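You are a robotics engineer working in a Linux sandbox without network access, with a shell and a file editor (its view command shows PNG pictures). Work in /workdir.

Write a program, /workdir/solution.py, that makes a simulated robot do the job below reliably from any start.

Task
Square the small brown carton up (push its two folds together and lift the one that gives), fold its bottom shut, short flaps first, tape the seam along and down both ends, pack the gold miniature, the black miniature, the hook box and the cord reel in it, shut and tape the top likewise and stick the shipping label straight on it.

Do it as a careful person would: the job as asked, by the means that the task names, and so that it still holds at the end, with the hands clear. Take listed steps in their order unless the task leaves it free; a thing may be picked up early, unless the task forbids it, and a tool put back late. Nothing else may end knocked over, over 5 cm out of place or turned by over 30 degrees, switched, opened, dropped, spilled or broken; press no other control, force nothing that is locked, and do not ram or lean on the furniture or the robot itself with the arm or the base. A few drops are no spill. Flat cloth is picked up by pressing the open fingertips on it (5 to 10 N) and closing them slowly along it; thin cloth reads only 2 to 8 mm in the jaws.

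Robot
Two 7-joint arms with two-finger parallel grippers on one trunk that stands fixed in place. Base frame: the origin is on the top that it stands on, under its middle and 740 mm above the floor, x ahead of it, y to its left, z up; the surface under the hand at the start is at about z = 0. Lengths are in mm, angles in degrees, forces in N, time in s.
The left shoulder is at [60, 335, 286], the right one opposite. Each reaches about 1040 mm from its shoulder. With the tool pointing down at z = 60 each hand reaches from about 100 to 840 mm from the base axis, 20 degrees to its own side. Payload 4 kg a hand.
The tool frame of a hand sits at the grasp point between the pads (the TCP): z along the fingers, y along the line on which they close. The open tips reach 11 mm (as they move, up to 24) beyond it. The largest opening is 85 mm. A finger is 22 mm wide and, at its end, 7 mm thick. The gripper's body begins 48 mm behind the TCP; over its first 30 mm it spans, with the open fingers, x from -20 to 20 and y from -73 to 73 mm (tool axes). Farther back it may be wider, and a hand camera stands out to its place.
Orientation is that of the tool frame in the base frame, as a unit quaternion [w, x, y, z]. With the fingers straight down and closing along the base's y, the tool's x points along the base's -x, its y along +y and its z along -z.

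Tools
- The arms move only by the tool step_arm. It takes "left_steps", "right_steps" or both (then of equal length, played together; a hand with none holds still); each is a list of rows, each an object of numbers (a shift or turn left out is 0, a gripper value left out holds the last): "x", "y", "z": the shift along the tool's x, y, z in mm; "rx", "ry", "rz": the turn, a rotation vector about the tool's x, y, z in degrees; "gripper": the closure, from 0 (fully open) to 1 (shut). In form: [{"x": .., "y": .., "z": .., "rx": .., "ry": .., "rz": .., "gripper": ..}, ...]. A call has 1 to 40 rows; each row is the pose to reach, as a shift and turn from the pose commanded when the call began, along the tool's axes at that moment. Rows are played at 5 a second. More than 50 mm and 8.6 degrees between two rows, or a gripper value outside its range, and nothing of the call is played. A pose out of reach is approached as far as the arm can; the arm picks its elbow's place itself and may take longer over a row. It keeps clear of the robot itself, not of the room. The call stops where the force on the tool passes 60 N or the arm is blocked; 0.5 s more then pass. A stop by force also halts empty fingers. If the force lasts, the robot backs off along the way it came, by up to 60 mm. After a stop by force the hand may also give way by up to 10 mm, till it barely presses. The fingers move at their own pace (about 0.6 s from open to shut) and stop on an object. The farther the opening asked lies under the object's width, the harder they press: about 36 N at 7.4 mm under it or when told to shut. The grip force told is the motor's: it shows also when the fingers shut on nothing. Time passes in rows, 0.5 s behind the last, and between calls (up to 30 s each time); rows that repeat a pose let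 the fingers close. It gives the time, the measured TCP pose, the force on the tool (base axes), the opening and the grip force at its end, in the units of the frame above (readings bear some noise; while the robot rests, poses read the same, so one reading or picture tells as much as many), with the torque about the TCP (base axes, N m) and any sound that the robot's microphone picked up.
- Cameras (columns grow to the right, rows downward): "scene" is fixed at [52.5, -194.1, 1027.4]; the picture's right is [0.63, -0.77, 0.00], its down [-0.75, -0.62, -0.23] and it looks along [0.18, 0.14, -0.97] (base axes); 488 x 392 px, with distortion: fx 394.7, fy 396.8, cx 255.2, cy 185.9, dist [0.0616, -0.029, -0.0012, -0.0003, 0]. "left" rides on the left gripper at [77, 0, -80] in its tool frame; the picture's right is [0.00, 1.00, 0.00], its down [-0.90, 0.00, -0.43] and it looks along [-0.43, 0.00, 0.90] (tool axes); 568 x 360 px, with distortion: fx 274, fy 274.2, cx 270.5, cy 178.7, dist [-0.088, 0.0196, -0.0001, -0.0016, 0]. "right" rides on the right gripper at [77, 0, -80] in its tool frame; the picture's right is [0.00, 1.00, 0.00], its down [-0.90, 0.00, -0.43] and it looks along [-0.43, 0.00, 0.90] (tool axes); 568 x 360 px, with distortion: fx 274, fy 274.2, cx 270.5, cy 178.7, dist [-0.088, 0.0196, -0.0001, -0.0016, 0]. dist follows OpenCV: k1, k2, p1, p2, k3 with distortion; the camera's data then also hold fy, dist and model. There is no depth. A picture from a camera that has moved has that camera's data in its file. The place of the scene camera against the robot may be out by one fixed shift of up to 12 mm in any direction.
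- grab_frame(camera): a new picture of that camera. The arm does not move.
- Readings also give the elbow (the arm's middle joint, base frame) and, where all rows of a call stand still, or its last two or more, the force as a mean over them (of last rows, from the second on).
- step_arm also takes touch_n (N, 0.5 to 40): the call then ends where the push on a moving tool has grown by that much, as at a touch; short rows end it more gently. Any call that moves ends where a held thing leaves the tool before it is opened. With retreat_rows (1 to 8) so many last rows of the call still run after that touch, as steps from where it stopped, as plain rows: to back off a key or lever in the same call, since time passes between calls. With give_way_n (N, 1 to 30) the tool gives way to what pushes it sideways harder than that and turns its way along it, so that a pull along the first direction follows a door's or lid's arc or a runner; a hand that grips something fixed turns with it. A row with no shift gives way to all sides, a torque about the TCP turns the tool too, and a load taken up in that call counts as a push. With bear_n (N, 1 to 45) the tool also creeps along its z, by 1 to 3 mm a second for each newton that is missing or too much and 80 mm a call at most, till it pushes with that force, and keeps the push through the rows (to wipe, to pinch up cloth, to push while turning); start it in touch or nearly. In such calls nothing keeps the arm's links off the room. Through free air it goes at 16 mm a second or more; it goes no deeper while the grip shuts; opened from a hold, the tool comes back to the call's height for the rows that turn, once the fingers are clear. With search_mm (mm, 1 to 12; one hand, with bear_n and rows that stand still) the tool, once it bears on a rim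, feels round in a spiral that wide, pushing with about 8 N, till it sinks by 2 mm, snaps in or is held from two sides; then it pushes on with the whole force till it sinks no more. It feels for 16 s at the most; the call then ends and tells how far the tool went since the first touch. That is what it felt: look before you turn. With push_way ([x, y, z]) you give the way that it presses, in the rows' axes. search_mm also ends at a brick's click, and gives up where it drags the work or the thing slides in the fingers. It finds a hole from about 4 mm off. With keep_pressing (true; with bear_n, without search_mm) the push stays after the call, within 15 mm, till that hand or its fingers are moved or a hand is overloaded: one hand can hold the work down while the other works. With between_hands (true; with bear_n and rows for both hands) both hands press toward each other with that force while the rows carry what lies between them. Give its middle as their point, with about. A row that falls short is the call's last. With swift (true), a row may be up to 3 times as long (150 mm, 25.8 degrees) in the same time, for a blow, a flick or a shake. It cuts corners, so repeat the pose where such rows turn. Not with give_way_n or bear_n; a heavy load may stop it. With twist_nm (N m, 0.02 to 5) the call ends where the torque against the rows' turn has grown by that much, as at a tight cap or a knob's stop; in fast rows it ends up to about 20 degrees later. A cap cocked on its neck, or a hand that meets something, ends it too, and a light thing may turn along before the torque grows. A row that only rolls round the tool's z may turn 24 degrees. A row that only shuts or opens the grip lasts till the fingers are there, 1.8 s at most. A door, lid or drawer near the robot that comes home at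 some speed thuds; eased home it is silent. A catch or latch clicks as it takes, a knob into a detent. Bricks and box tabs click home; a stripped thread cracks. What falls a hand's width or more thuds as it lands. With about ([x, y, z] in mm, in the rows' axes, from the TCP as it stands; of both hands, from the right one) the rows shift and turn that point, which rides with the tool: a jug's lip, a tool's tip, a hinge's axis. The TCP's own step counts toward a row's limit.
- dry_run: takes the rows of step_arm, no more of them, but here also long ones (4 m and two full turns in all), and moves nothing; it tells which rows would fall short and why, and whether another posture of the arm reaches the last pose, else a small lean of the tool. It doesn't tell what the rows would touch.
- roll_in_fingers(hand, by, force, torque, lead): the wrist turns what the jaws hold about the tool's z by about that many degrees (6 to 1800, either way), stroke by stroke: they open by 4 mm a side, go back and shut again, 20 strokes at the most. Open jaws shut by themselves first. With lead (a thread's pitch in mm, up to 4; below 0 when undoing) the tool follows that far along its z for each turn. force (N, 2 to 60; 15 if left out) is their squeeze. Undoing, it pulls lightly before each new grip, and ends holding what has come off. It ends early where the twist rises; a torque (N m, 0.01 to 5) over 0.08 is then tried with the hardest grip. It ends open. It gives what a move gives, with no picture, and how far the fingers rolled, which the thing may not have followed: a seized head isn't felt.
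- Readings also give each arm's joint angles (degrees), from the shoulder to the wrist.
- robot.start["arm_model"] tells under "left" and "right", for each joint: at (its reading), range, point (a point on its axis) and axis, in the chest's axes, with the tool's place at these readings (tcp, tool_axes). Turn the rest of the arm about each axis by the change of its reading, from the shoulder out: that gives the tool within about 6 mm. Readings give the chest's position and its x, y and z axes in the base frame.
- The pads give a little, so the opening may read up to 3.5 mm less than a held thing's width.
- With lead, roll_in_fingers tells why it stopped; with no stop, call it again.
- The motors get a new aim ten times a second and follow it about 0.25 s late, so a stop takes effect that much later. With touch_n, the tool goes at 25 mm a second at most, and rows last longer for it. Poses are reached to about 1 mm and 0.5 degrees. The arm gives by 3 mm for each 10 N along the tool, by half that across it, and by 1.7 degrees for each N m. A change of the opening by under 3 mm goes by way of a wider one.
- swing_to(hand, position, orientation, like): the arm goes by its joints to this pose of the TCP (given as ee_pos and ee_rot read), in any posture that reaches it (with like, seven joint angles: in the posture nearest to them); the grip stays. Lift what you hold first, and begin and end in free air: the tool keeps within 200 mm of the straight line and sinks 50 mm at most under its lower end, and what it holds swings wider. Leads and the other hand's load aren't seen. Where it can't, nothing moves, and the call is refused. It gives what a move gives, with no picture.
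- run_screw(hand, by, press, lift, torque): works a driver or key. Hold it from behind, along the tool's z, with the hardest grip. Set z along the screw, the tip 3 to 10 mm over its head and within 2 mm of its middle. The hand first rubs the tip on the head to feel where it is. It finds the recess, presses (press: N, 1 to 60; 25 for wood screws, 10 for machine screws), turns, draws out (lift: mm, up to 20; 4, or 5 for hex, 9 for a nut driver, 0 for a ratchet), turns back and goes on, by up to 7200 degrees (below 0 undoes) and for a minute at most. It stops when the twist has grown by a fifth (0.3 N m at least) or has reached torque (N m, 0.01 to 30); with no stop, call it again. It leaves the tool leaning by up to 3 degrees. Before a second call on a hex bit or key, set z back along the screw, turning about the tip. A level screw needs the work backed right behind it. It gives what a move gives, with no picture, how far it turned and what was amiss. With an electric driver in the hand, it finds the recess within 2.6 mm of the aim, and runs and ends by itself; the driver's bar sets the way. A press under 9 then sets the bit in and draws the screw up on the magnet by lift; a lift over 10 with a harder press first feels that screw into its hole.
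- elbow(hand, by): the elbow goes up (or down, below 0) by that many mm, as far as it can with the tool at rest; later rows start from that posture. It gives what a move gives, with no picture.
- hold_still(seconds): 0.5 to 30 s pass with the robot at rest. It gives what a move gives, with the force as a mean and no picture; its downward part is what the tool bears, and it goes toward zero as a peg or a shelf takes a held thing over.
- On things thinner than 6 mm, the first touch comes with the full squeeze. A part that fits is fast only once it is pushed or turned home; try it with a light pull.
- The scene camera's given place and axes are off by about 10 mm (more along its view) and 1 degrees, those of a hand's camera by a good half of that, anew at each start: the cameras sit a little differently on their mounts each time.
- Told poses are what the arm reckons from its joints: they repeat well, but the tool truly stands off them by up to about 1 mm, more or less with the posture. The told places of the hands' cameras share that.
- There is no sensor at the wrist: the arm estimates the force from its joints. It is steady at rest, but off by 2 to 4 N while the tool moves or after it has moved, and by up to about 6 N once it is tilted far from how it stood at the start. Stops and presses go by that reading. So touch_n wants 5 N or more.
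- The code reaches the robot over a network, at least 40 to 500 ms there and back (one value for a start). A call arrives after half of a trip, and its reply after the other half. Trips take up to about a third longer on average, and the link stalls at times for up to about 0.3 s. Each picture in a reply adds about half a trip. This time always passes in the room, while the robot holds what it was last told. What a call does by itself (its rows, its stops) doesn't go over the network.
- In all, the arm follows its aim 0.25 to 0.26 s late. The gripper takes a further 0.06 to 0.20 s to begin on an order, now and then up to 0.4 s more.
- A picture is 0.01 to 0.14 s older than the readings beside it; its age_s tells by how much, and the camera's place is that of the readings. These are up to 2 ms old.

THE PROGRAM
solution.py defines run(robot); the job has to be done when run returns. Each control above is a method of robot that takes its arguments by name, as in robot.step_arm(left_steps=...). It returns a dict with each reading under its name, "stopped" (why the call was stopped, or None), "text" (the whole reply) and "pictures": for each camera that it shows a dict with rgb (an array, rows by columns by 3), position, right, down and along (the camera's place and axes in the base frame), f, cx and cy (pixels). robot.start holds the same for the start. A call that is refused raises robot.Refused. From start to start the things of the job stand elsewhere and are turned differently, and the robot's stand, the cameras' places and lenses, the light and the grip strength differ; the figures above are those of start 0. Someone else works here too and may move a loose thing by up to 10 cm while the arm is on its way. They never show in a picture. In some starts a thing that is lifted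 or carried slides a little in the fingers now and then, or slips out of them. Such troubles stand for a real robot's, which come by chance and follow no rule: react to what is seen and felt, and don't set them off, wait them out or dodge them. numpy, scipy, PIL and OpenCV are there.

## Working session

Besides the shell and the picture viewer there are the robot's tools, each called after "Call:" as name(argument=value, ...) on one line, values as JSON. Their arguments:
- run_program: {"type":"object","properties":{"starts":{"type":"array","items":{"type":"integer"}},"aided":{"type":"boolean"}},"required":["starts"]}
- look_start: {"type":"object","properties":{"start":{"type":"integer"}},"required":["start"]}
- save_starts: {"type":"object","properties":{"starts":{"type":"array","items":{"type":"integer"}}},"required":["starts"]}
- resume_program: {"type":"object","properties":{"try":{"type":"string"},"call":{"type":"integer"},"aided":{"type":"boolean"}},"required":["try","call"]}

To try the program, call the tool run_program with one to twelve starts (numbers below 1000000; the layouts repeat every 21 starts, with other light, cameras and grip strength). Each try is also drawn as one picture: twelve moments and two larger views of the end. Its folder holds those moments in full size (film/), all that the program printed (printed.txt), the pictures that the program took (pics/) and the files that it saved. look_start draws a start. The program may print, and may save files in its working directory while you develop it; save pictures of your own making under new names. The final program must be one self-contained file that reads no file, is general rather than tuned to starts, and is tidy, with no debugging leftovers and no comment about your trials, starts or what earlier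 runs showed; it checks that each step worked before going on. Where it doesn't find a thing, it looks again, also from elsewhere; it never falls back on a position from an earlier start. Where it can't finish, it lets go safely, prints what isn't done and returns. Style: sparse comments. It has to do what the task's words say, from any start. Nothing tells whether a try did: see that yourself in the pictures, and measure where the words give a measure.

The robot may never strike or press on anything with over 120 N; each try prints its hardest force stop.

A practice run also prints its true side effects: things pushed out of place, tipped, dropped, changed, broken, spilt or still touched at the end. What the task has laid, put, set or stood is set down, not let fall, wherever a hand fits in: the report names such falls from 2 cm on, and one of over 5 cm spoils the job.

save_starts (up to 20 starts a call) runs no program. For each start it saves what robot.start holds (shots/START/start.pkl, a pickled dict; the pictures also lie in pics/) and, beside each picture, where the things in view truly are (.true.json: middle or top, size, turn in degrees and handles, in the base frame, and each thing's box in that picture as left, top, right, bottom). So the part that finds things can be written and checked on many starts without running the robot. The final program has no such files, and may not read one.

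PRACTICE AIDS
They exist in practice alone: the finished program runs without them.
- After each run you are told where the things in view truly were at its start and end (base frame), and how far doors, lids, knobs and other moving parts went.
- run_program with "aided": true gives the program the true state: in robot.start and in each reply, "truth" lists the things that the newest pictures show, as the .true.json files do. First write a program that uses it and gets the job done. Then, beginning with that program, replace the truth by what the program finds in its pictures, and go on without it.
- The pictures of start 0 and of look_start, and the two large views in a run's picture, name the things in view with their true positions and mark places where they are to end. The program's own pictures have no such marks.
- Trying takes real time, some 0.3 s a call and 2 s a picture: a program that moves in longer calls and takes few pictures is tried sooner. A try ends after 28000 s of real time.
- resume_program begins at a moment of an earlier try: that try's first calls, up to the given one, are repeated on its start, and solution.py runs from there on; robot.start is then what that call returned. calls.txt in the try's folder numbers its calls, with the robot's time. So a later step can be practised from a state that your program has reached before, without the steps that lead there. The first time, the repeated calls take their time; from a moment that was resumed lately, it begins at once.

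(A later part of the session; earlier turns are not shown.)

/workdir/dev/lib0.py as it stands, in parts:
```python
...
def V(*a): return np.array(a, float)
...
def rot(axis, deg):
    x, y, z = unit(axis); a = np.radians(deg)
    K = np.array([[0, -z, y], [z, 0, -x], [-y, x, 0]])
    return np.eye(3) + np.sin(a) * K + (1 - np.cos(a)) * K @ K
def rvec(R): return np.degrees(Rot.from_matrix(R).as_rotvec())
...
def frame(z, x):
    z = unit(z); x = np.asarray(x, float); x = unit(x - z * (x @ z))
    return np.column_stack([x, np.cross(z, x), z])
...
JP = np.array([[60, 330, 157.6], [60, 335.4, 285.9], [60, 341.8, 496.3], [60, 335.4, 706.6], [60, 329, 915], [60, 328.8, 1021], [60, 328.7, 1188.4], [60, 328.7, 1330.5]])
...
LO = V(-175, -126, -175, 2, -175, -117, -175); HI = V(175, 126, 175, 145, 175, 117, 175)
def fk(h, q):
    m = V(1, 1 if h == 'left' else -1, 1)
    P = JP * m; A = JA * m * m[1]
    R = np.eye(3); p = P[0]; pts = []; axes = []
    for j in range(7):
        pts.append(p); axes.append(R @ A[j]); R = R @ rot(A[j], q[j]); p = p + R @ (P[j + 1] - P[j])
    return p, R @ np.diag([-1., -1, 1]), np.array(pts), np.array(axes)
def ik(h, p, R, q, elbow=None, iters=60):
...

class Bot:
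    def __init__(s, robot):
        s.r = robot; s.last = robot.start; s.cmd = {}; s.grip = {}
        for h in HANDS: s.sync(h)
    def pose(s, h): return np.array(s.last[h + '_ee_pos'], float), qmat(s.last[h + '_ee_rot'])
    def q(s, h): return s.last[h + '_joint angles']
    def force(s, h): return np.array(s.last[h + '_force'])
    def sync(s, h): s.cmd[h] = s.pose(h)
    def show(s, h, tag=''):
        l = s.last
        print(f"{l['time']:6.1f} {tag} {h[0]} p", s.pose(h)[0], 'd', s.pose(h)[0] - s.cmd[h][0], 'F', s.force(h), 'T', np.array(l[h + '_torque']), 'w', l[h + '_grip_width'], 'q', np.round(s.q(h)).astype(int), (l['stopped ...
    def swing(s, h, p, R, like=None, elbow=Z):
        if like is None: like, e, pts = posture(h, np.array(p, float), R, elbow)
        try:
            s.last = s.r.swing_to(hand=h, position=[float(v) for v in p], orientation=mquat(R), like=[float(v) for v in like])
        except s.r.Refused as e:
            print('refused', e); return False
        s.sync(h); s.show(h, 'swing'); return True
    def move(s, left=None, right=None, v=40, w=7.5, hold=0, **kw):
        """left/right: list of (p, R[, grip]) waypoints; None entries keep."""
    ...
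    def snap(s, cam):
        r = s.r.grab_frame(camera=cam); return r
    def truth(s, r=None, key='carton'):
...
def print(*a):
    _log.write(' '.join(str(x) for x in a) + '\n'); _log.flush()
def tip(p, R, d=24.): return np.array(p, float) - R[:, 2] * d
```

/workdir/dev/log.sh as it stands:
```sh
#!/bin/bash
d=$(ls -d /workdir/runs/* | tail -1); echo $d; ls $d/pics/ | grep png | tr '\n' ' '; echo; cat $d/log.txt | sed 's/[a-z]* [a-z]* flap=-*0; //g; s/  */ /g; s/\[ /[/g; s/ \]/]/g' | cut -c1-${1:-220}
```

View /workdir/a.png

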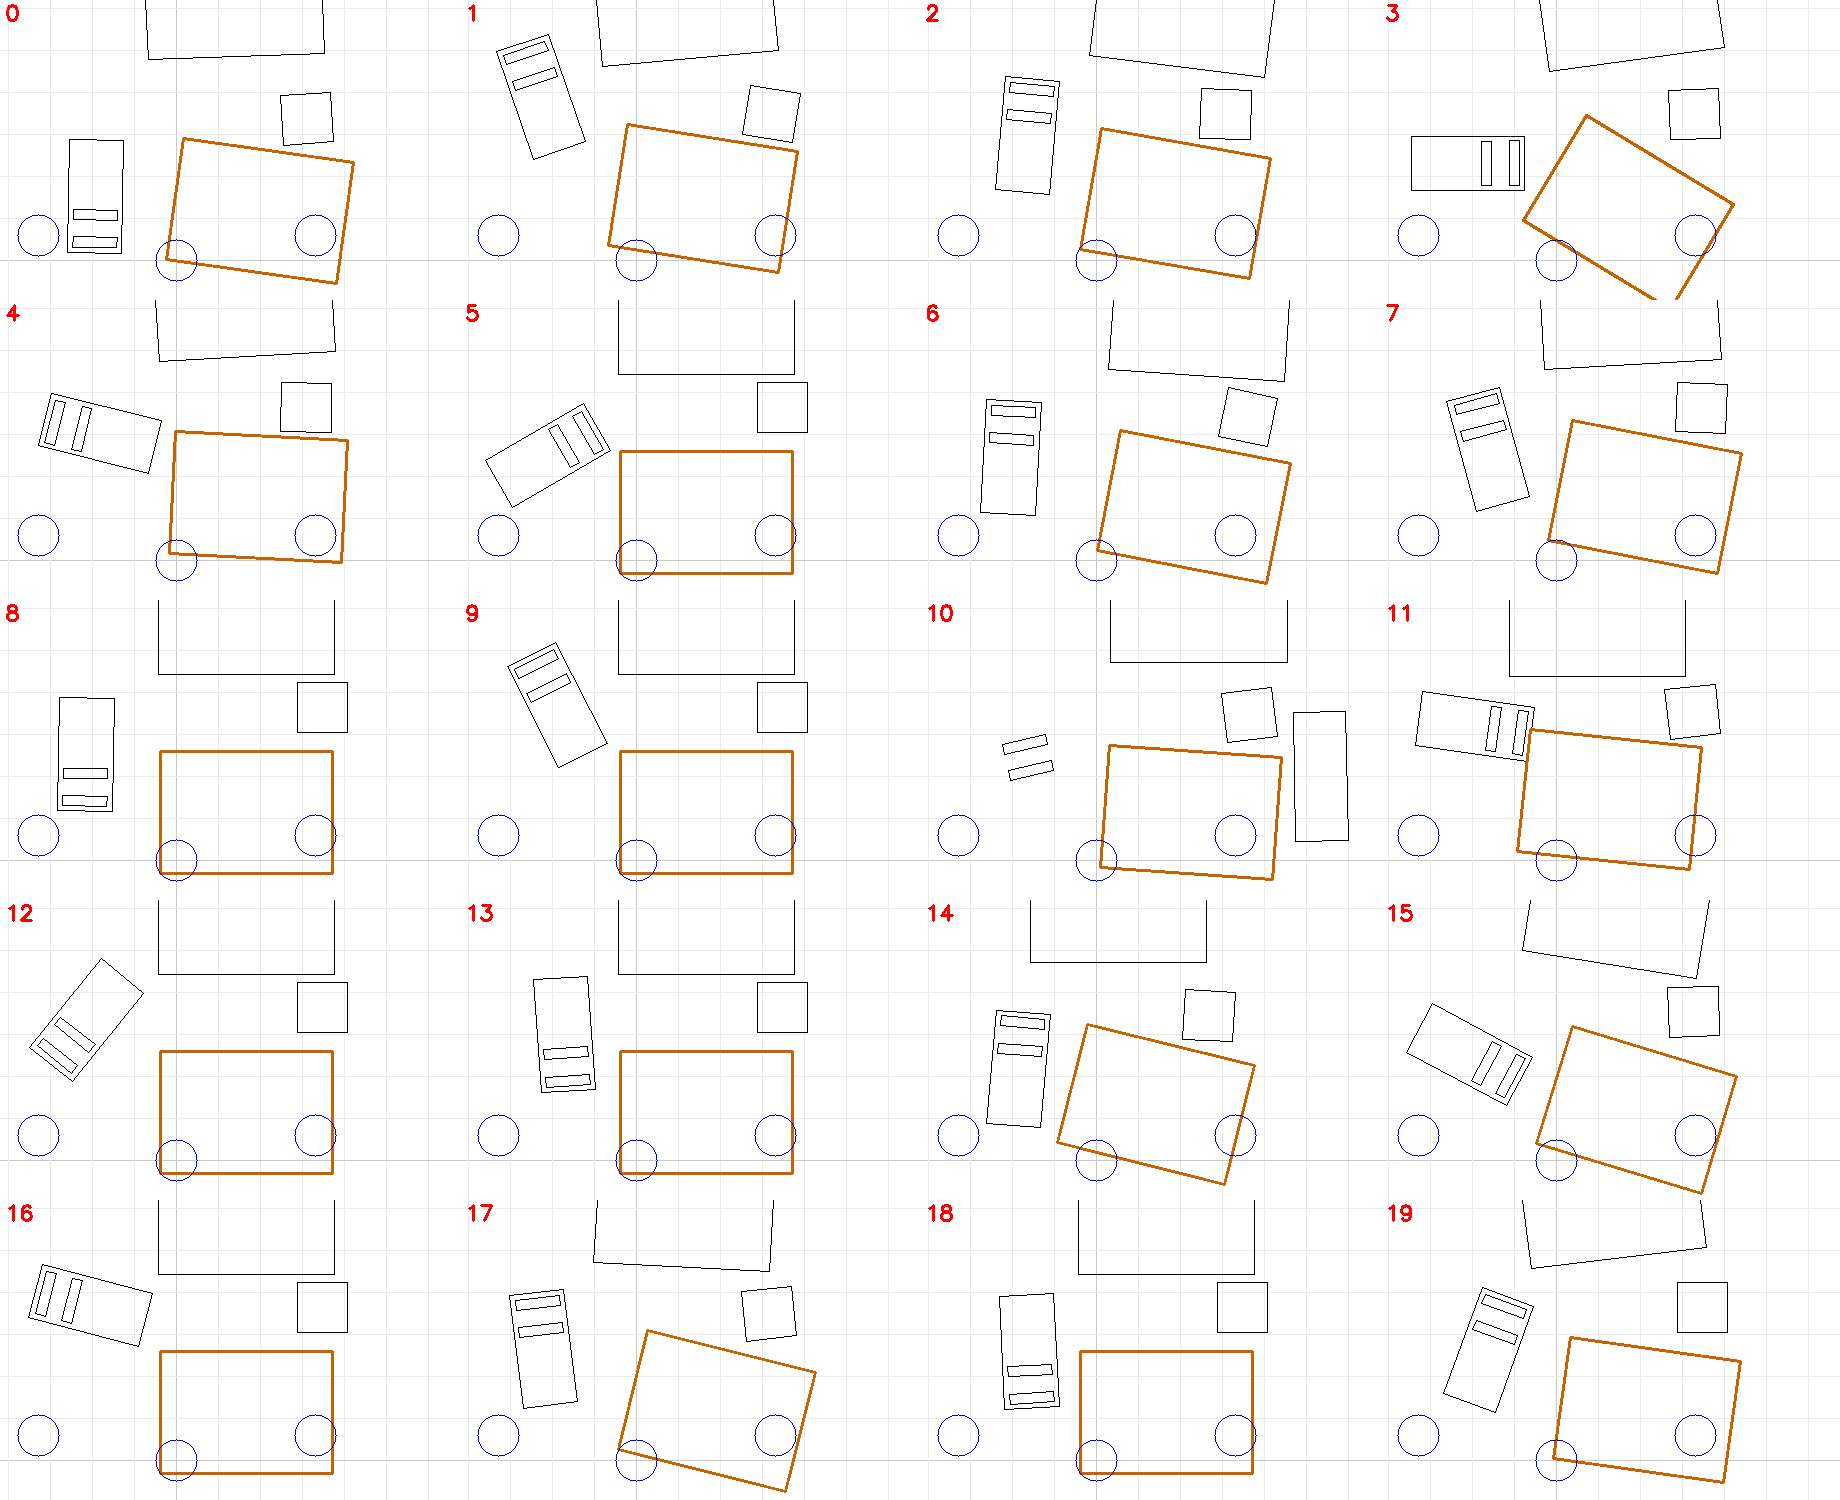

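```bash
cd /workdir; python3 - <<'EOF'
s=open('dev/lib0.py').read()
a=s.index('def ik('); b=s.index('class Bot')
s=s[:a]+'''def ik(h, p, R, q, iters=50):
    q = np.array(q, float)
    for it in range(iters):
        p1, R1, pts, ax = fk(h, q)
        e = np.r_[(p - p1) / 300, np.radians(rvec(R @ R1.T))]
        if np.abs(e).max() < 2e-4: break
        J = np.vstack([np.cross(ax, p1 - pts).T / 300, ax.T]); J[:, 2] = 0
        dq = J.T @ np.linalg.solve(J @ J.T + 3e-4 * np.eye(6), e)
        q += np.degrees(dq * min(1, 0.5 / (np.abs(dq).max() + 1e-9)))
        q[[0, 4, 6]] = (q[[0, 4, 6]] + 180) % 360 - 180
    return q, np.abs(e).max(), pts
def posture(h, p, R, q3=0, flip=False):
    w = p - R[:, 2] * 309.5 - JP[1] * V(1, 1 if h == 'left' else -1, 1)
    az = np.degrees(np.arctan2(w[1], w[0])) * (-1 if h == 'left' else 1)
    best = None
    for q5, q7 in ((0, 90), (0, -90), (70, 0), (-70, 0)):
        q, e, pts = ik(h, p, R, [az, 20, q3, 110, q5, 50, q7])
        if (abs(q[4]) > 90) != flip:
            q[4] -= 180 * np.sign(q[4]); q[5] *= -1; q[6] -= 180 * np.sign(q[6])
        sc = e * 1000 - min(np.minimum(q - LO, HI - q).min(), 25)
        if best is None or sc < best[0]: best = sc, q, e, pts
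        if e < 1e-3: break
    return best[1:]

'''+s[b:]
s=s.replace("like=None, elbow=Z):","like=None, q3=0, flip=False):").replace("R, elbow)","R, q3, flip)")
s=s.replace("(l['stopped'] or '')[-45:] if 0 else (l['stopped'] or '')[8:70]","(l['stopped'] or '')[8:70]").replace("'T', np.array(l[h + '_torque']),","")
s+='''
def flat(r):
    t = [t for t in r['truth'] if t['name'].endswith('inside')][0]
    u = -rot(Z, t['yaw']) @ X; n = np.cross(u, Z)
    c = np.array(t['top']) + 45 * n - 95 * u; c[2] = 0
    return c, u, n
'''
open('dev/lib0.py','w').write(s)
EOF
cat dev/lib0.py > solution.py; cat >> solution.py <<'EOF'

def run(robot):
    b = Bot(robot)
    c, u, n = flat(robot.start)
    def hands(c, u, n, gl, gr):
        RL = frame(-0.4 * n - Z, -u); RR = frame(-0.68 * n - Z, u)
        return (tip(c + u * (205 + 11 + gl) + 40 * n + 5 * Z, RL), RL, 1), (tip(c - u * (205 + 11 + gr) + 45 * n + 6 * Z, RR), RR, 1)
    up = lambda t, d: (t[0] + d * Z,) + t[1:]
    L, R = hands(c, u, n, 12, 10)
    b.swing('left', *up(L, 130)[:2]); b.swing('right', *up(R, 130)[:2])
    b.move(left=(None, None, 1), right=(None, None, 1), hold=2)
    b.move(left=L, right=R, v=25)
    L, R = hands(c, u, n, -1, -1)
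    b.move(left=L, right=R, v=5, hold=2)
    u1 = rot(Z, -27) @ Y; n1 = np.cross(u1, Z); c1 = V(102, -345, 0) + 205 * u1
    W = []
    for s in np.linspace(0, 1, 16)[1:]:
        uu = rot(Z, -27 * s) @ Y
        W.append(hands(c + (c1 - c) * s, uu, np.cross(uu, Z), -1, -1))
    b.move(left=[w[0] for w in W], right=[w[1] for w in W], hold=2)
    L, R = hands(c1, u1, n1, 15, 0)
    b.move(left=[L, up(L, 80)], right=R)
    r = b.snap('scene'); b.truth(r); c, u, n = flat(r)
    A = c + 205 * u + 20 * n
    RL = frame(-0.3 * u - Z, -n)
    off = RL @ V(0, np.sign(RL[:, 1] @ u) * 42.5, 11)
    b.move(left=[(A + 15 * u + 80 * Z - off, RL, 0), (A + 15 * u + 12 * Z - off, RL)])
    b.move(left=(A + 15 * u - 10 * Z - off, RL), touch_n=6, v=2)
    p = A - off; p[2] = b.pose('left')[0][2] + 1
    b.move(left=(p + 15 * u, RL))
    b.move(left=(p - 15 * u, RL), touch_n=8, v=2)
    b.snap('left')
    pl, RL = b.cmd['left']; pr, RR = b.cmd['right']
    def pos(th):
        t = np.radians(th)
        F = np.interp(th, [0, 4, 10, 18, 33, 50, 70], [22, 22, 15, 10, 7, 4, 0]) / 1.2
        return (pl - F / 2 * u + 220 * np.sin(t) * Z, RL), (pr + u * (F / 2 + 220 * (1 - np.cos(t))), RR)
    b.move(left=pos(0)[0], right=pos(0)[1], hold=2, v=3)
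    for a, e in ((0, 4), (4, 10), (10, 20), (20, 30), (30, 46)):
        w = [pos(t) for t in np.arange(a + 2, e + 1, 2)]
        b.move(left=[x[0] for x in w], right=[x[1] for x in w], hold=2)
        b.truth()
    b.snap('scene'); b.snap('right'); b.snap('left')
EOF
```

```text
(no output)
```

Call:
run_program(starts=[8], aided=true)

```text
start 8: the program ran to its end; ended at 42 s after 22 calls; force stops 0; side effects: parcel is still touched; parcel back is still touched; picture: runs/008_start8/film.png
truly, at the start (base frame, mm): gold miniature middle [143.0, 219.0, 51.0], turned 89.0 degrees; small brown carton inside top [70.0, -71.0, 99.0], turned -90.0 degrees; black miniature middle [208.0, 217.0, 51.0], turned 89.0 degrees; hook box middle [356.0, 213.0, 24.0], turned 89.0 degrees; cord reel middle [277.0, 215.0, 30.0], turned 89.0 degrees; shipping label middle [339.0, -346.0, 75.0], turned -90.0 degrees; carton leaflet middle [540.0, -166.0, 133.0], turned -90.0 degrees; label feeder middle [365.0, -346.0, 38.0], turned -90.0 degrees; small brown carton front top flap middle [214.0, -71.0, 2.0], turned to 0.0 degrees (shut 90.0, open 0.0); small brown carton left top flap middle [210.0, -56.0, 9.0], turned to 0.0 degrees (shut 90.0, open 0.0); small brown carton back top flap middle [214.0, -261.0, 12.0], turned to 0.0 degrees (shut 90.0, open 0.0); order board middle [253.0, 216.0, 6.0], turned 89.0 degrees; blue team shirt middle [654.0, 221.0, 31.0], its own corners (two of the hem, then the upper outer ends) [[686.0, 232.0, 9.0], [660.0, 239.0, 1.0], [596.0, 307.0, 1.0], [681.0, 121.0, 2.0]], the middle of its top edge [610.0, 204.0, 2.0], 21% lying open; small brown carton left wall middle [115.0, -56.0, 9.0], turned to 2.0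 degrees (shut 90.0, open 0.0); small brown carton back wall middle [115.0, -261.0, 12.0], turned to 178.0 degrees (shut 90.0, open 0.0)
truly, at the end (base frame, mm): small brown carton middle [216.0, -37.0, 82.0], turned -110.0 degrees; gold miniature middle [143.0, 219.0, 51.0], turned 89.0 degrees; small brown carton inside top [149.0, -87.0, 149.0], turned -110.0 degrees; black miniature middle [208.0, 217.0, 51.0], turned 89.0 degrees; hook box middle [356.0, 213.0, 24.0], turned 89.0 degrees; cord reel middle [277.0, 215.0, 30.0], turned 89.0 degrees; shipping label middle [339.0, -346.0, 75.0], turned -90.0 degrees; small brown carton left wall middle [209.0, -56.0, 168.0], turned to 48.4 degrees (shut 90.0, open 0.0); small brown carton left top flap middle [298.0, -89.0, 168.0], turned to 0.3 degrees (shut 90.0, open 0.0); small brown carton right top flap middle [245.0, -231.0, 5.0], turned to 0.0 degrees (shut 90.0, open 0.0); small brown carton back top flap middle [241.0, -252.0, 91.0], turned to 0.0 degrees (shut 90.0, open 0.0); small brown carton right wall middle [156.0, -198.0, 5.0], turned to 48.4 degrees (shut 90.0, open 0.0); small brown carton back wall middle [149.0, -217.0, 91.0], turned to 131.6 degrees (shut 90.0, open 0.0); small brown carton left bottom flap middle [120.0, -23.0, 168.0], turned to 0.0 degrees (shut 90.0, open 0.0); small brown carton front top flap middle [308.0, -71.0, 82.0], turned to 0.0 degrees (shut 90.0, open 0.0); red tape gun middle [130.0, -481.0, 29.0], turned 5.0 degrees
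truly, parts that move: small brown carton front top flap turns from 90 (shut) to 0 (open) degrees: 0 at the start, 0 to 0 on the way, 0 at the end; small brown carton left top flap turns from 90 (shut) to 0 (open) degrees: 0 at the start, 0 to 0.3 on the way, 0.3 at the end; small brown carton back top flap turns from 90 (shut) to 0 (open) degrees: 0 at the start, 0 to 0 on the way, 0 at the end; small brown carton left wall turns from 90 (shut) to 0 (open) degrees: 2 at the start, 2 to 48.4 on the way, 48.4 at the end; small brown carton back wall turns from 90 (shut) to 0 (open) degrees: 178 at the start, 131.6 to 178 on the way, 131.6 at the end; small brown carton left bottom flap turns from 90 (shut) to 0 (open) degrees: 0 at the start, 0 to 0 on the way, 0 at the end; small brown carton front bottom flap turns from 90 (shut) to 0 (open) degrees: 0 at the start, 0 to 0 on the way, 0 at the end; small brown carton back bottom flap turns from 90 (shut) to 0 (open) degrees: 0 at the start, 0 to 0 on the way, 0 at the end
```

```bash
cd /workdir; dev/log.sh
```

```text
/workdir/runs/008_start8
000_left.png 000_right.png 000_scene.png 011_scene.png 017_left.png 026_scene.png 027_right.png 028_left.png 
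 6.1 swing l p [163.7 61.8 156.9] d [0. 0. 0.] F [-0.5 1.1 2.4] w 85.1 q [47 20 -4 120 -19 56 52] 
 9.1 swing r p [173.6 -392.2 156.2] d [0. 0. 0.] F [-2. 0. -0.5] w 85.1 q [-14 19 -1 131 8 64 97] 
 10.9 move l p [163.9 61.8 157.] d [0.2 0. 0.1] F [-1. 0.4 2.1] w 0.0 q [47 20 -4 120 -19 56 52] 
 10.9 move r p [173.7 -392.2 156.1] d [0.1 0. -0.1] F [-1.3 0.2 0.1] w 0.0 q [-14 19 -1 131 8 64 97] 
 12.6 move l p [164.4 63. 27.2] d [0.5 1. -0.1] F [-1. 1.3 2.9] w 0.0 q [46 38 -6 126 -25 32 62] 
 12.6 move r p [174.1 -392.4 25.5] d [0.6 -0.4 -0.3] F [-1.6 0.5 -1.] w 0.0 q [-12 43 0 136 12 36 90] 
 14.2 move l p [164.1 50.4 27.9] d [0.2 1.4 0.6] F [-1.8 4.9 2.3] w 0.0 q [48 39 -6 124 -25 33 60] 
 14.2 move r p [173.4 -381.4 25.1] d [-0.1 -0.4 -0.7] F [-1.9 -2.2 0.7] w 0.0 q [-11 43 -1 136 11 36 89] 
 18.2 move l p [336.9 8.3 28.8] d [0.6 1.3 1.5] F [0. 1.9 3.4] w 0.0 q [43 51 -2 88 -6 62 76] 
 18.2 move r p [149.2 -380.7 25.8] d [-0.4 -0.2 -0.] F [-2.2 0. -0.4] w 0.0 q [-27 42 1 139 0 32 91] 
 19.6 move l p [343.8 21.3 108.7] d [0.3 0. 1.4] F [1.9 -0.2 1.8] w 0.0 q [42 43 -1 87 -5 72 76] 
 19.6 move r p [149.3 -381.8 25.7] d [0.2 -0.4 -0.1] F [-2. -0.1 -0.2] w 0.0 q [-27 42 1 139 0 32 91] 
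 T back wall=178; inside:[163.0, -52.0, 99.0] yaw -111.0 tilt None; left wall=2
 23.2 move l p [255.8 7.4 35.3] d [0.8 1. 0.6] F [-0.9 0. 0.9] w 85.1 q [26 38 -27 128 11 10 143] 
 25.5 move l p [255.5 6.5 23.7] d [0. 0. 0.] F [-0.3 -1.2 3.3] w 85.1 q [28 40 -26 128 12 8 142] in row 9 (left hand): the force on the tool changed by as much 
 26.3 move l p [255. 6.9 23.5] d [-0. 0.5 -1.2] F [-2.1 0.6 2.7] w 85.1 q [27 40 -26 128 12 8 143] 
 29.7 move l p [247.7 -11.4 23.5] d [0. 0. 0.] F [-0.2 -0.4 2.2] w 85.1 q [31 40 -25 126 11 8 140] in row 14 (left hand): the force on the tool changed by as muc 
 31.6 move l p [246.8 -9. 22.6] d [2.4 11. -0.9] F [5.8 17.9 3.4] w 85.5 q [33 40 -24 126 11 10 139] 
 31.6 move r p [152.1 -380.9 25.8] d [-0.3 -8.1 -0.] F [-7.4 -21.2 1.2] w 0.0 q [-25 42 2 139 0 32 90] 
 33.0 move l p [246.7 -9.1 36.6] d [2.3 10.9 -2.2] F [4.2 18.9 1.] w 85.5 q [31 38 -26 125 11 12 139] 
 33.0 move r p [152. -380.5 25.3] d [-0.6 -8.2 -0.5] F [-7.6 -19.6 0.3] w 0.0 q [-25 42 2 139 0 32 90] 
 T back wall=175; body:[202.0, -68.0, 9.0] yaw -110.0 tilt 4; inside:[158.0, -58.0, 105.0] yaw -110.0 tilt None; left wall=5
 34.5 move l p [247.6 -10. 61.1] d [2.1 7.2 -0.6] F [2. 12.9 1.6] w 85.5 q [28 35 -30 125 10 16 139] 
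 34.5 move r p [152.2 -379.1 25.2] d [-0.4 -6.7 -0.6] F [-6.1 -14.7 0.] w 0.0 q [-25 42 1 139 0 32 90] 
 T back wall=168; body:[203.0, -67.0, 21.0] yaw -110.0 tilt 10; inside:[156.0, -68.0, 116.0] yaw -110.0 tilt None; left wall=12
 36.5 move l p [248.2 -10. 98.9] d [1.9 5.1 0.2] F [2.7 7.7 2.2] w 85.5 q [24 30 -35 123 8 23 140] 
 36.5 move r p [154.9 -370.4 24.8] d [-0.4 -5.2 -1.] F [-5.6 -10.5 0.4] w 0.0 q [-24 42 0 139 -1 32 89] 
 T back wall=158; body:[206.0, -62.0, 40.0] yaw -110.0 tilt 20; inside:[152.0, -78.0, 131.0] yaw -110.0 tilt None; left wall=22
 38.5 move l p [248.1 -9.9 134.3] d [1.5 4.5 0.8] F [1.5 8.6 2.9] w 85.5 q [20 26 -39 120 6 30 141] 
 38.5 move r p [159.9 -355.4 25.1] d [-0.9 -4.5 -0.7] F [-3.2 -9.5 -0.9] w 0.0 q [-22 42 -1 140 -3 32 87] 
 T back wall=148; body:[209.0, -54.0, 57.0] yaw -110.0 tilt 30; inside:[150.0, -85.0, 141.0] yaw -110.0 tilt None; left wall=32
 41.0 move l p [248.7 -10.1 182.8] d [1.7 3.1 1.] F [0.8 5.5 5.1] w 85.5 q [16 20 -43 116 1 39 144] 
 41.0 move r p [172.5 -320.8 25.] d [-1.4 -4. -0.8] F [-4.1 -7.1 -1.6] w 0.0 q [-18 43 -5 139 -7 32 83] 
 T back wall=132; body:[216.0, -37.0, 82.0] yaw -110.0 tilt 46; inside:[149.0, -87.0, 149.0] yaw -110.0 tilt None; left wall=48
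```

```bash
cd /workdir; tail -5 runs/008_start8/calls.txt | tr '\n' ';'; cat dev/lib0.py > solution.py; cat >> solution.py <<'EOF'

def run(robot):
    b = Bot(robot)
    u = rot(Z, -20) @ Y; n = np.cross(u, Z)
    pl, RL = b.cmd['left']; pr, RR = b.cmd['right']
    C = pr + 24 * RR[:, 2] + 11 * u; C[2] = 0
    print(C)
    b.move(right=(pr - 30 * u + 5 * Z, RR), hold=3, v=10); b.truth()
    b.move(left=(pl + 30 * u + 20 * Z, RL), hold=5, v=10); b.truth()
    b.last = robot.hold_still(seconds=10); b.truth()
    b.truth(b.snap('scene'))
EOF
```

```text
18 38.5 s step_arm;19 41.0 s step_arm;20 41.3 s grab_frame;21 41.4 s grab_frame;22 41.5 s grab_frame;
```

Call:
resume_program(try="008_start8", call=22, aided=true)

```text
start 8: the program ran to its end; ended at 56 s after 4 calls; force stops 0; side effects: none; picture: runs/009_start8/film.png
truly, at the start (base frame, mm): gold miniature middle [143.0, 219.0, 51.0], turned 89.0 degrees; small brown carton inside top [70.0, -71.0, 99.0], turned -90.0 degrees; black miniature middle [208.0, 217.0, 51.0], turned 89.0 degrees; hook box middle [356.0, 213.0, 24.0], turned 89.0 degrees; cord reel middle [277.0, 215.0, 30.0], turned 89.0 degrees; shipping label middle [339.0, -346.0, 75.0], turned -90.0 degrees; carton leaflet middle [540.0, -166.0, 133.0], turned -90.0 degrees; label feeder middle [365.0, -346.0, 38.0], turned -90.0 degrees; small brown carton front top flap middle [214.0, -71.0, 2.0], turned to 0.0 degrees (shut 90.0, open 0.0); small brown carton left top flap middle [210.0, -56.0, 9.0], turned to 0.0 degrees (shut 90.0, open 0.0); small brown carton back top flap middle [214.0, -261.0, 12.0], turned to 0.0 degrees (shut 90.0, open 0.0); order board middle [253.0, 216.0, 6.0], turned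 89.0 degrees; blue team shirt middle [654.0, 221.0, 31.0], its own corners (two of the hem, then the upper outer ends) [[686.0, 232.0, 9.0], [660.0, 239.0, 1.0], [596.0, 307.0, 1.0], [681.0, 121.0, 2.0]], the middle of its top edge [610.0, 204.0, 2.0], 21% lying open; small brown carton left wall middle [115.0, -56.0, 9.0], turned to 2.0 degrees (shut 90.0, open 0.0); small brown carton back wall middle [115.0, -261.0, 12.0], turned to 178.0 degrees (shut 90.0, open 0.0)
truly, at the end (base frame, mm): small brown carton middle [216.0, -30.0, 2.0], turned -110.0 degrees; gold miniature middle [143.0, 219.0, 51.0], turned 89.0 degrees; small brown carton inside top [174.0, -15.0, 99.0], turned -110.0 degrees; black miniature middle [208.0, 217.0, 51.0], turned 89.0 degrees; hook box middle [356.0, 213.0, 24.0], turned 89.0 degrees; cord reel middle [277.0, 215.0, 30.0], turned 89.0 degrees; shipping label middle [339.0, -346.0, 75.0], turned -90.0 degrees; red tape gun middle [130.0, -481.0, 29.0], turned 5.0 degrees; small brown carton back top flap middle [244.0, -241.0, 30.0], turned to 0.0 degrees (shut 90.0, open 0.0); small brown carton back wall middle [151.0, -207.0, 30.0], turned to 172.5 degrees (shut 90.0, open 0.0); small brown carton left wall middle [221.0, -15.0, 18.0], turned to 7.5 degrees (shut 90.0, open 0.0); small brown carton left top flap middle [311.0, -47.0, 18.0], turned to 0.5 degrees (shut 90.0, open 0.0); small brown carton back bottom flap middle [59.0, -173.0, 30.0], turned to 0.0 degrees (shut 90.0, open 0.0); label feeder middle [365.0, -346.0, 38.0], turned -90.0 degrees; small brown carton front top flap middle [309.0, -64.0, 2.0], turned to -0.0 degrees (shut 90.0, open 0.0); small brown carton left bottom flap middle [132.0, 18.0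, 18.0], turned to 0.4 degrees (shut 90.0, open 0.0)
truly, parts that move: small brown carton front top flap turns from 90 (shut) to 0 (open) degrees: 0 at the start, 0 to 0 on the way, -0 at the end; small brown carton left top flap turns from 90 (shut) to 0 (open) degrees: 0 at the start, 0 to 0.5 on the way, 0.5 at the end; small brown carton back top flap turns from 90 (shut) to 0 (open) degrees: 0 at the start, 0 to 0 on the way, 0 at the end; small brown carton left wall turns from 90 (shut) to 0 (open) degrees: 2 at the start, 2 to 48.4 on the way, 7.5 at the end; small brown carton back wall turns from 90 (shut) to 0 (open) degrees: 178 at the start, 131.6 to 178 on the way, 172.5 at the end; small brown carton left bottom flap turns from 90 (shut) to 0 (open) degrees: 0 at the start, 0 to 0.4 on the way, 0.4 at the end; small brown carton front bottom flap turns from 90 (shut) to 0 (open) degrees: 0 at the start, 0 to 0 on the way, 0 at the end; small brown carton back bottom flap turns from 90 (shut) to 0 (open) degrees: 0 at the start, 0 to 0 on the way, 0 at the end
```

```bash
cd /workdir; dev/log.sh
```

```text
/workdir/runs/009_start8
029_left.png 035_scene.png 
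[164. -304.7 0.]
 43.5 move r p [162.7 -347.7 29.9] d [0.7 1.2 0.1] F [-0.8 0.5 -0.4] w 0.0 q [-22 42 -3 139 -3 33 86] 
 T back wall=172; body:[216.0, -30.0, 2.0] yaw -110.0 tilt 0; inside:[174.0, -15.0, 99.0] yaw -110.0 tilt None; left wall=8
 45.8 move l p [258. 14.6 201.6] d [-1.1 -3.3 -1.3] F [-0.6 -2.1 1.] w 85.1 q [8 17 -46 117 -3 43 151] 
 T back wall=172; body:[216.0, -30.0, 2.0] yaw -110.0 tilt 0; inside:[174.0, -15.0, 99.0] yaw -110.0 tilt None; left wall=8
 T back wall=172; body:[216.0, -30.0, 2.0] yaw -110.0 tilt 0; inside:[174.0, -15.0, 99.0] yaw -110.0 tilt None; left wall=8
 T back wall=172; body:[216.0, -30.0, 2.0] yaw -110.0 tilt 0; inside:[174.0, -15.0, 99.0] yaw -110.0 tilt None; left wall=8
```

```bash
cd /workdir; cat dev/lib0.py > solution.py; cat >> solution.py <<'EOF'

def run(robot):
    b = Bot(robot)
    c, u, n = flat(robot.start)
    def hands(c, u, n, gl, gr):
        RL = frame(-0.4 * n - Z, -u); RR = frame(-0.68 * n - Z, -u)
        return (tip(c + u * (205 + 11 + gl) + 40 * n + 5 * Z, RL), RL, 1), (tip(c - u * (205 + 11 + gr) + 45 * n + 6 * Z, RR), RR, 1)
    up = lambda t, d: (t[0] + d * Z,) + t[1:]
    L, R = hands(c, u, n, 12, 10)
    b.swing('left', *up(L, 130)[:2]); b.swing('right', *up(R, 130)[:2])
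    b.move(left=(None, None, 1), right=(None, None, 1), hold=2)
    b.move(left=L, right=R, v=25)
    L, R = hands(c, u, n, -3.5, -3.5)
    b.move(left=L, right=R, v=5, hold=2)
    u1 = rot(Z, -27) @ Y; n1 = np.cross(u1, Z); c1 = V(102, -345, 0) + 205 * u1
    W = []
    for s in np.linspace(0, 1, 16)[1:]:
        uu = rot(Z, -27 * s) @ Y
        W.append(hands(c + (c1 - c) * s, uu, np.cross(uu, Z), -3.5, -3.5))
    b.move(left=[w[0] for w in W], right=[w[1] for w in W], hold=2)
    L, R = hands(c1, u1, n1, 15, 0)
    b.move(left=[L, up(L, 80)], right=R)
    r = b.snap('scene'); b.truth(r); c, u, n = flat(r)
    A = c + 205 * u + 20 * n
    RL = frame(-0.3 * u - Z, -n)
    off = RL @ V(0, np.sign(RL[:, 1] @ u) * 42.5, 11)
    b.move(left=[(A + 15 * u + 80 * Z - off, RL, 0), (A + 15 * u + 12 * Z - off, RL)])
    b.move(left=(A + 15 * u - 10 * Z - off, RL), touch_n=6, v=2)
    p = A - off; p[2] = b.pose('left')[0][2] + 1
    b.move(left=(p + 15 * u, RL))
    b.move(left=(p - 15 * u, RL), touch_n=8, v=2)
    pl, RL = b.cmd['left']; pr, RR = b.cmd['right']
    C0 = pr + 24 * RR[:, 2] + 11 * u
    def pos(th):
        t = np.radians(th)
        F = np.interp(th, [0, 4, 10, 18, 33, 50, 70], [22, 22, 15, 10, 7, 3, 0]) / 1.2
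        s = np.interp(th, [50, 80], [0, 80])
        R = rot(n, np.interp(th, [45, 85], [0, 35])) @ RR
        P = C0 + u * (F / 2 + 220 * (1 - np.cos(t))) + s * (np.cos(t) * u + np.sin(t) * Z)
        return (pl - F / 2 * u + 220 * np.sin(t) * Z, RL), (P - R @ V(-11, 0, 24), R)
    b.move(left=pos(0)[0], right=pos(0)[1], hold=2, v=3)
    for a, e in ((0, 46), (46, 60), (60, 76), (76, 90)):
        w = [pos(t) for t in np.arange(a + 2, e + 1, 2)]
        b.move(left=[x[0] for x in w], right=[x[1] for x in w], hold=2)
        b.truth()
    b.snap('scene'); b.snap('right'); b.snap('left')
    pl, RL = b.cmd['left']; pr, RR = b.cmd['right']
    for k in (10, 20, 40):
        b.move(left=(pl + k * u, RL), right=(pr - k * u, RR), hold=3, v=5); b.truth()
    b.last = robot.hold_still(seconds=10); b.truth()
    b.truth(b.snap('scene'))
EOF
```

```text
(no output)
```

Call:
run_program(starts=[8], aided=true)

```text
start 8: the program ran to its end; ended at 69 s after 25 calls; force stops 0; side effects: none; picture: runs/010_start8/film.png
truly, at the start (base frame, mm): gold miniature middle [143.0, 219.0, 51.0], turned 89.0 degrees; small brown carton inside top [70.0, -71.0, 99.0], turned -90.0 degrees; black miniature middle [208.0, 217.0, 51.0], turned 89.0 degrees; hook box middle [356.0, 213.0, 24.0], turned 89.0 degrees; cord reel middle [277.0, 215.0, 30.0], turned 89.0 degrees; shipping label middle [339.0, -346.0, 75.0], turned -90.0 degrees; carton leaflet middle [540.0, -166.0, 133.0], turned -90.0 degrees; label feeder middle [365.0, -346.0, 38.0], turned -90.0 degrees; small brown carton front top flap middle [214.0, -71.0, 2.0], turned to 0.0 degrees (shut 90.0, open 0.0); small brown carton left top flap middle [210.0, -56.0, 9.0], turned to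 0.0 degrees (shut 90.0, open 0.0); small brown carton back top flap middle [214.0, -261.0, 12.0], turned to 0.0 degrees (shut 90.0, open 0.0); order board middle [253.0, 216.0, 6.0], turned 89.0 degrees; blue team shirt middle [654.0, 221.0, 31.0], its own corners (two of the hem, then the upper outer ends) [[686.0, 232.0, 9.0], [660.0, 239.0, 1.0], [596.0, 307.0, 1.0], [681.0, 121.0, 2.0]], the middle of its top edge [610.0, 204.0, 2.0], 21% lying open; small brown carton left wall middle [115.0, -56.0, 9.0], turned to 2.0 degrees (shut 90.0, open 0.0); small brown carton back wall middle [115.0, -261.0, 12.0], turned to 178.0 degrees (shut 90.0, open 0.0)
truly, at the end (base frame, mm): small brown carton middle [315.0, 76.0, 68.0], turned -116.0 degrees; gold miniature middle [143.0, 219.0, 51.0], turned 89.0 degrees; small brown carton inside top [251.0, 43.0, 146.0], turned -116.0 degrees; black miniature middle [208.0, 217.0, 51.0], turned 89.0 degrees; hook box middle [356.0, 213.0, 24.0], turned 89.0 degrees; cord reel middle [277.0, 215.0, 30.0], turned 89.0 degrees; shipping label middle [339.0, -346.0, 75.0], turned -90.0 degrees; small brown carton left wall middle [313.0, 69.0, 136.0], turned to 36.1 degrees (shut 90.0, open 0.0); small brown carton back top flap middle [321.0, -140.0, 69.0], turned to 0.0 degrees (shut 90.0, open 0.0); small brown carton back wall middle [232.0, -98.0, 71.0], turned to 143.9 degrees (shut 90.0, open 0.0); small brown carton left top flap middle [398.0, 28.0, 134.0], turned to 0.2 degrees (shut 90.0, open 0.0); small brown carton right top flap middle [320.0, -132.0, 2.0], turned to 0.7 degrees (shut 90.0, open 0.0); small brown carton left bottom flap middle [227.0, 110.0, 137.0], turned to 0.2 degrees (shut 90.0, open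 0.0); small brown carton right wall middle [234.0, -91.0, 2.0], turned to 36.1 degrees (shut 90.0, open 0.0); label feeder middle [365.0, -346.0, 38.0], turned -90.0 degrees; small brown carton back bottom flap middle [143.0, -55.0, 72.0], turned to 0.0 degrees (shut 90.0, open 0.0)
truly, parts that move: small brown carton front top flap turns from 90 (shut) to 0 (open) degrees: 0 at the start, 0 to 0 on the way, 0 at the end; small brown carton left top flap turns from 90 (shut) to 0 (open) degrees: 0 at the start, 0 to 0.2 on the way, 0.2 at the end; small brown carton back top flap turns from 90 (shut) to 0 (open) degrees: 0 at the start, 0 to 0 on the way, 0 at the end; small brown carton left wall turns from 90 (shut) to 0 (open) degrees: 2 at the start, 2 to 106.6 on the way, 36.1 at the end; small brown carton back wall turns from 90 (shut) to 0 (open) degrees: 178 at the start, 73.4 to 178 on the way, 143.9 at the end; small brown carton left bottom flap turns from 90 (shut) to 0 (open) degrees: 0 at the start, 0 to 0.2 on the way, 0.2 at the end; small brown carton front bottom flap turns from 90 (shut) to 0 (open) degrees: 0 at the start, 0 to 0.1 on the way, 0.1 at the end; small brown carton back bottom flap turns from 90 (shut) to 0 (open) degrees: 0 at the start, 0 to 0 on the way, 0 at the end
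```

```bash
cd /workdir; dev/log.sh | tail -32
```

```text
 28.7 move l p [343.7 21.3 108.3] d [0.2 0. 1.] F [-0.3 1. 0.7] w 0.0 q [42 43 -1 87 -5 72 76] 
 28.7 move r p [148.7 -381.3 25.5] d [-0.4 0.1 -0.3] F [-0.9 -0.1 1.2] w 0.0 q [-26 43 3 139 -2 33 -86] 
 T back wall=178; inside:[199.0, -56.0, 99.0] yaw -117.0 tilt None; left wall=2
 32.4 move l p [297.2 -6.7 35.1] d [0.6 0.9 0.4] F [-0.4 0. 2.3] w 85.1 q [22 42 -30 119 11 19 153] 
 34.7 move l p [297.3 -6.8 23.5] d [0. 0. 0.] F [-4. -1.3 2.] w 85.1 q [23 43 -28 119 12 17 152] in row 9 (left hand): the force on the tool changed by as much 
 35.5 move l p [296.8 -7.6 23.8] d [0.2 -0. -0.7] F [-0.1 -1.2 3.] w 85.1 q [23 43 -29 119 12 16 152] 
 38.8 move l p [288.1 -25.5 23.6] d [0. 0. 0.] F [-0.1 1.3 0.8] w 85.1 q [27 43 -28 118 11 17 150] in row 14 (left hand): the force on the tool changed by as muc 
 40.5 move l p [288.5 -22.7 22.8] d [4.6 11. -0.8] F [7.5 18.5 2.7] w 85.5 q [27 43 -27 118 11 18 149] 
 40.5 move r p [151. -379.6 25.5] d [-2.3 -6.4 -0.3] F [-10.1 -19.5 0.9] w 0.0 q [-24 42 3 139 -2 33 -88] 
 46.1 move l p [289.2 -22.8 182.5] d [1.8 4.2 0.6] F [2.1 3.5 3.5] w 85.5 q [16 26 -41 109 2 44 152] 
 46.1 move r p [178.5 -323. 24.3] d [-1.7 -2.7 -1.4] F [-4.2 -4.6 0.9] w 0.0 q [-17 43 -2 138 -10 34 -92] 
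 T back wall=132; inside:[182.0, -88.0, 149.0] yaw -117.0 tilt None; left wall=48
 48.5 move l p [290.9 -21.3 217.8] d [3.1 4.8 3.7] F [1.8 5.4 9.1] w 85.5 q [14 22 -43 106 1 50 153] 
 48.5 move r p [201.3 -278.2 45.6] d [-2.2 -3.5 -0.3] F [-4.9 -9.5 0.] w 0.0 q [-26 41 -14 137 -16 35 -84] 
 T back wall=109; inside:[188.0, -78.0, 145.0] yaw -117.0 tilt None; left wall=71
 51.1 move l p [291.3 -22.8 244.3] d [3.2 2.7 7.2] F [-0.2 4.9 16.3] w 85.1 q [11 21 -45 103 -2 54 155] 
 51.1 move r p [226.8 -230.4 84.] d [-2.1 -5.6 -1.9] F [-6.6 -14.6 -2.5] w 0.0 q [-35 40 -25 137 -24 39 -74] 
 T back wall=85; inside:[197.0, -62.0, 135.0] yaw -117.0 tilt None; left wall=95
 53.4 move l p [291.5 -23.6 254.7] d [3.4 1.9 11.1] F [-0.8 6.2 25.2] w 83.6 q [10 20 -45 102 -2 55 156] 
 53.4 move r p [243.1 -199.9 93.3] d [-1.6 -6.2 -2.6] F [-6.3 -18.3 1.7] w 0.0 q [-39 43 -32 137 -28 36 -69] 
 T back wall=73; inside:[204.0, -50.0, 127.0] yaw -117.0 tilt None; left wall=107
 55.3 move l p [296. -14.3 251.3] d [3.4 2.3 7.7] F [-1.1 4. 18.1] w 84.4 q [9 20 -45 103 -2 55 157] 
 55.3 move r p [239.9 -204.5 92.5] d [-0.3 -1.9 -3.4] F [-2.8 -4.4 -6.8] w 0.0 q [-40 43 -32 137 -28 36 -68] 
 T back wall=78; body:[289.0, 20.0, 110.0] yaw -117.0 tilt 78; left wall=102; right wall=102
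 56.8 move l p [298. -5.3 243.4] d [0.8 2.4 -0.2] F [-0.8 -1.8 0.7] w 85.1 q [8 20 -45 104 -2 55 157] 
 56.8 move r p [234.8 -212.3 94.4] d [-0.9 -0.8 -1.5] F [-1.5 -0.3 -0.1] w 0.0 q [-42 43 -31 138 -27 38 -67] 
 T back wall=144; body:[315.0, 76.0, 68.0] yaw -116.0 tilt 36; left wall=36; right top flap=1; right wall=36
 58.8 move l p [307.4 12.5 243.4] d [1.1 2.4 -0.2] F [-0.5 -2.4 3.] w 85.1 q [5 19 -45 105 -3 55 161] 
 58.8 move r p [225.9 -230.3 94.5] d [-0.7 -1. -1.4] F [-0.6 -0.9 0.8] w 0.0 q [-45 42 -29 138 -25 39 -65] 
 T back wall=144; body:[315.0, 76.0, 68.0] yaw -116.0 tilt 36; left wall=36; right top flap=1; right wall=36
 T back wall=144; body:[315.0, 76.0, 68.0] yaw -116.0 tilt 36; left wall=36; right top flap=1; right wall=36
 T back wall=144; body:[315.0, 76.0, 68.0] yaw -116.0 tilt 36; inside:[251.0, 43.0, 146.0] yaw -116.0 tilt None; left wall=36; right top flap=1; right wall=36
```

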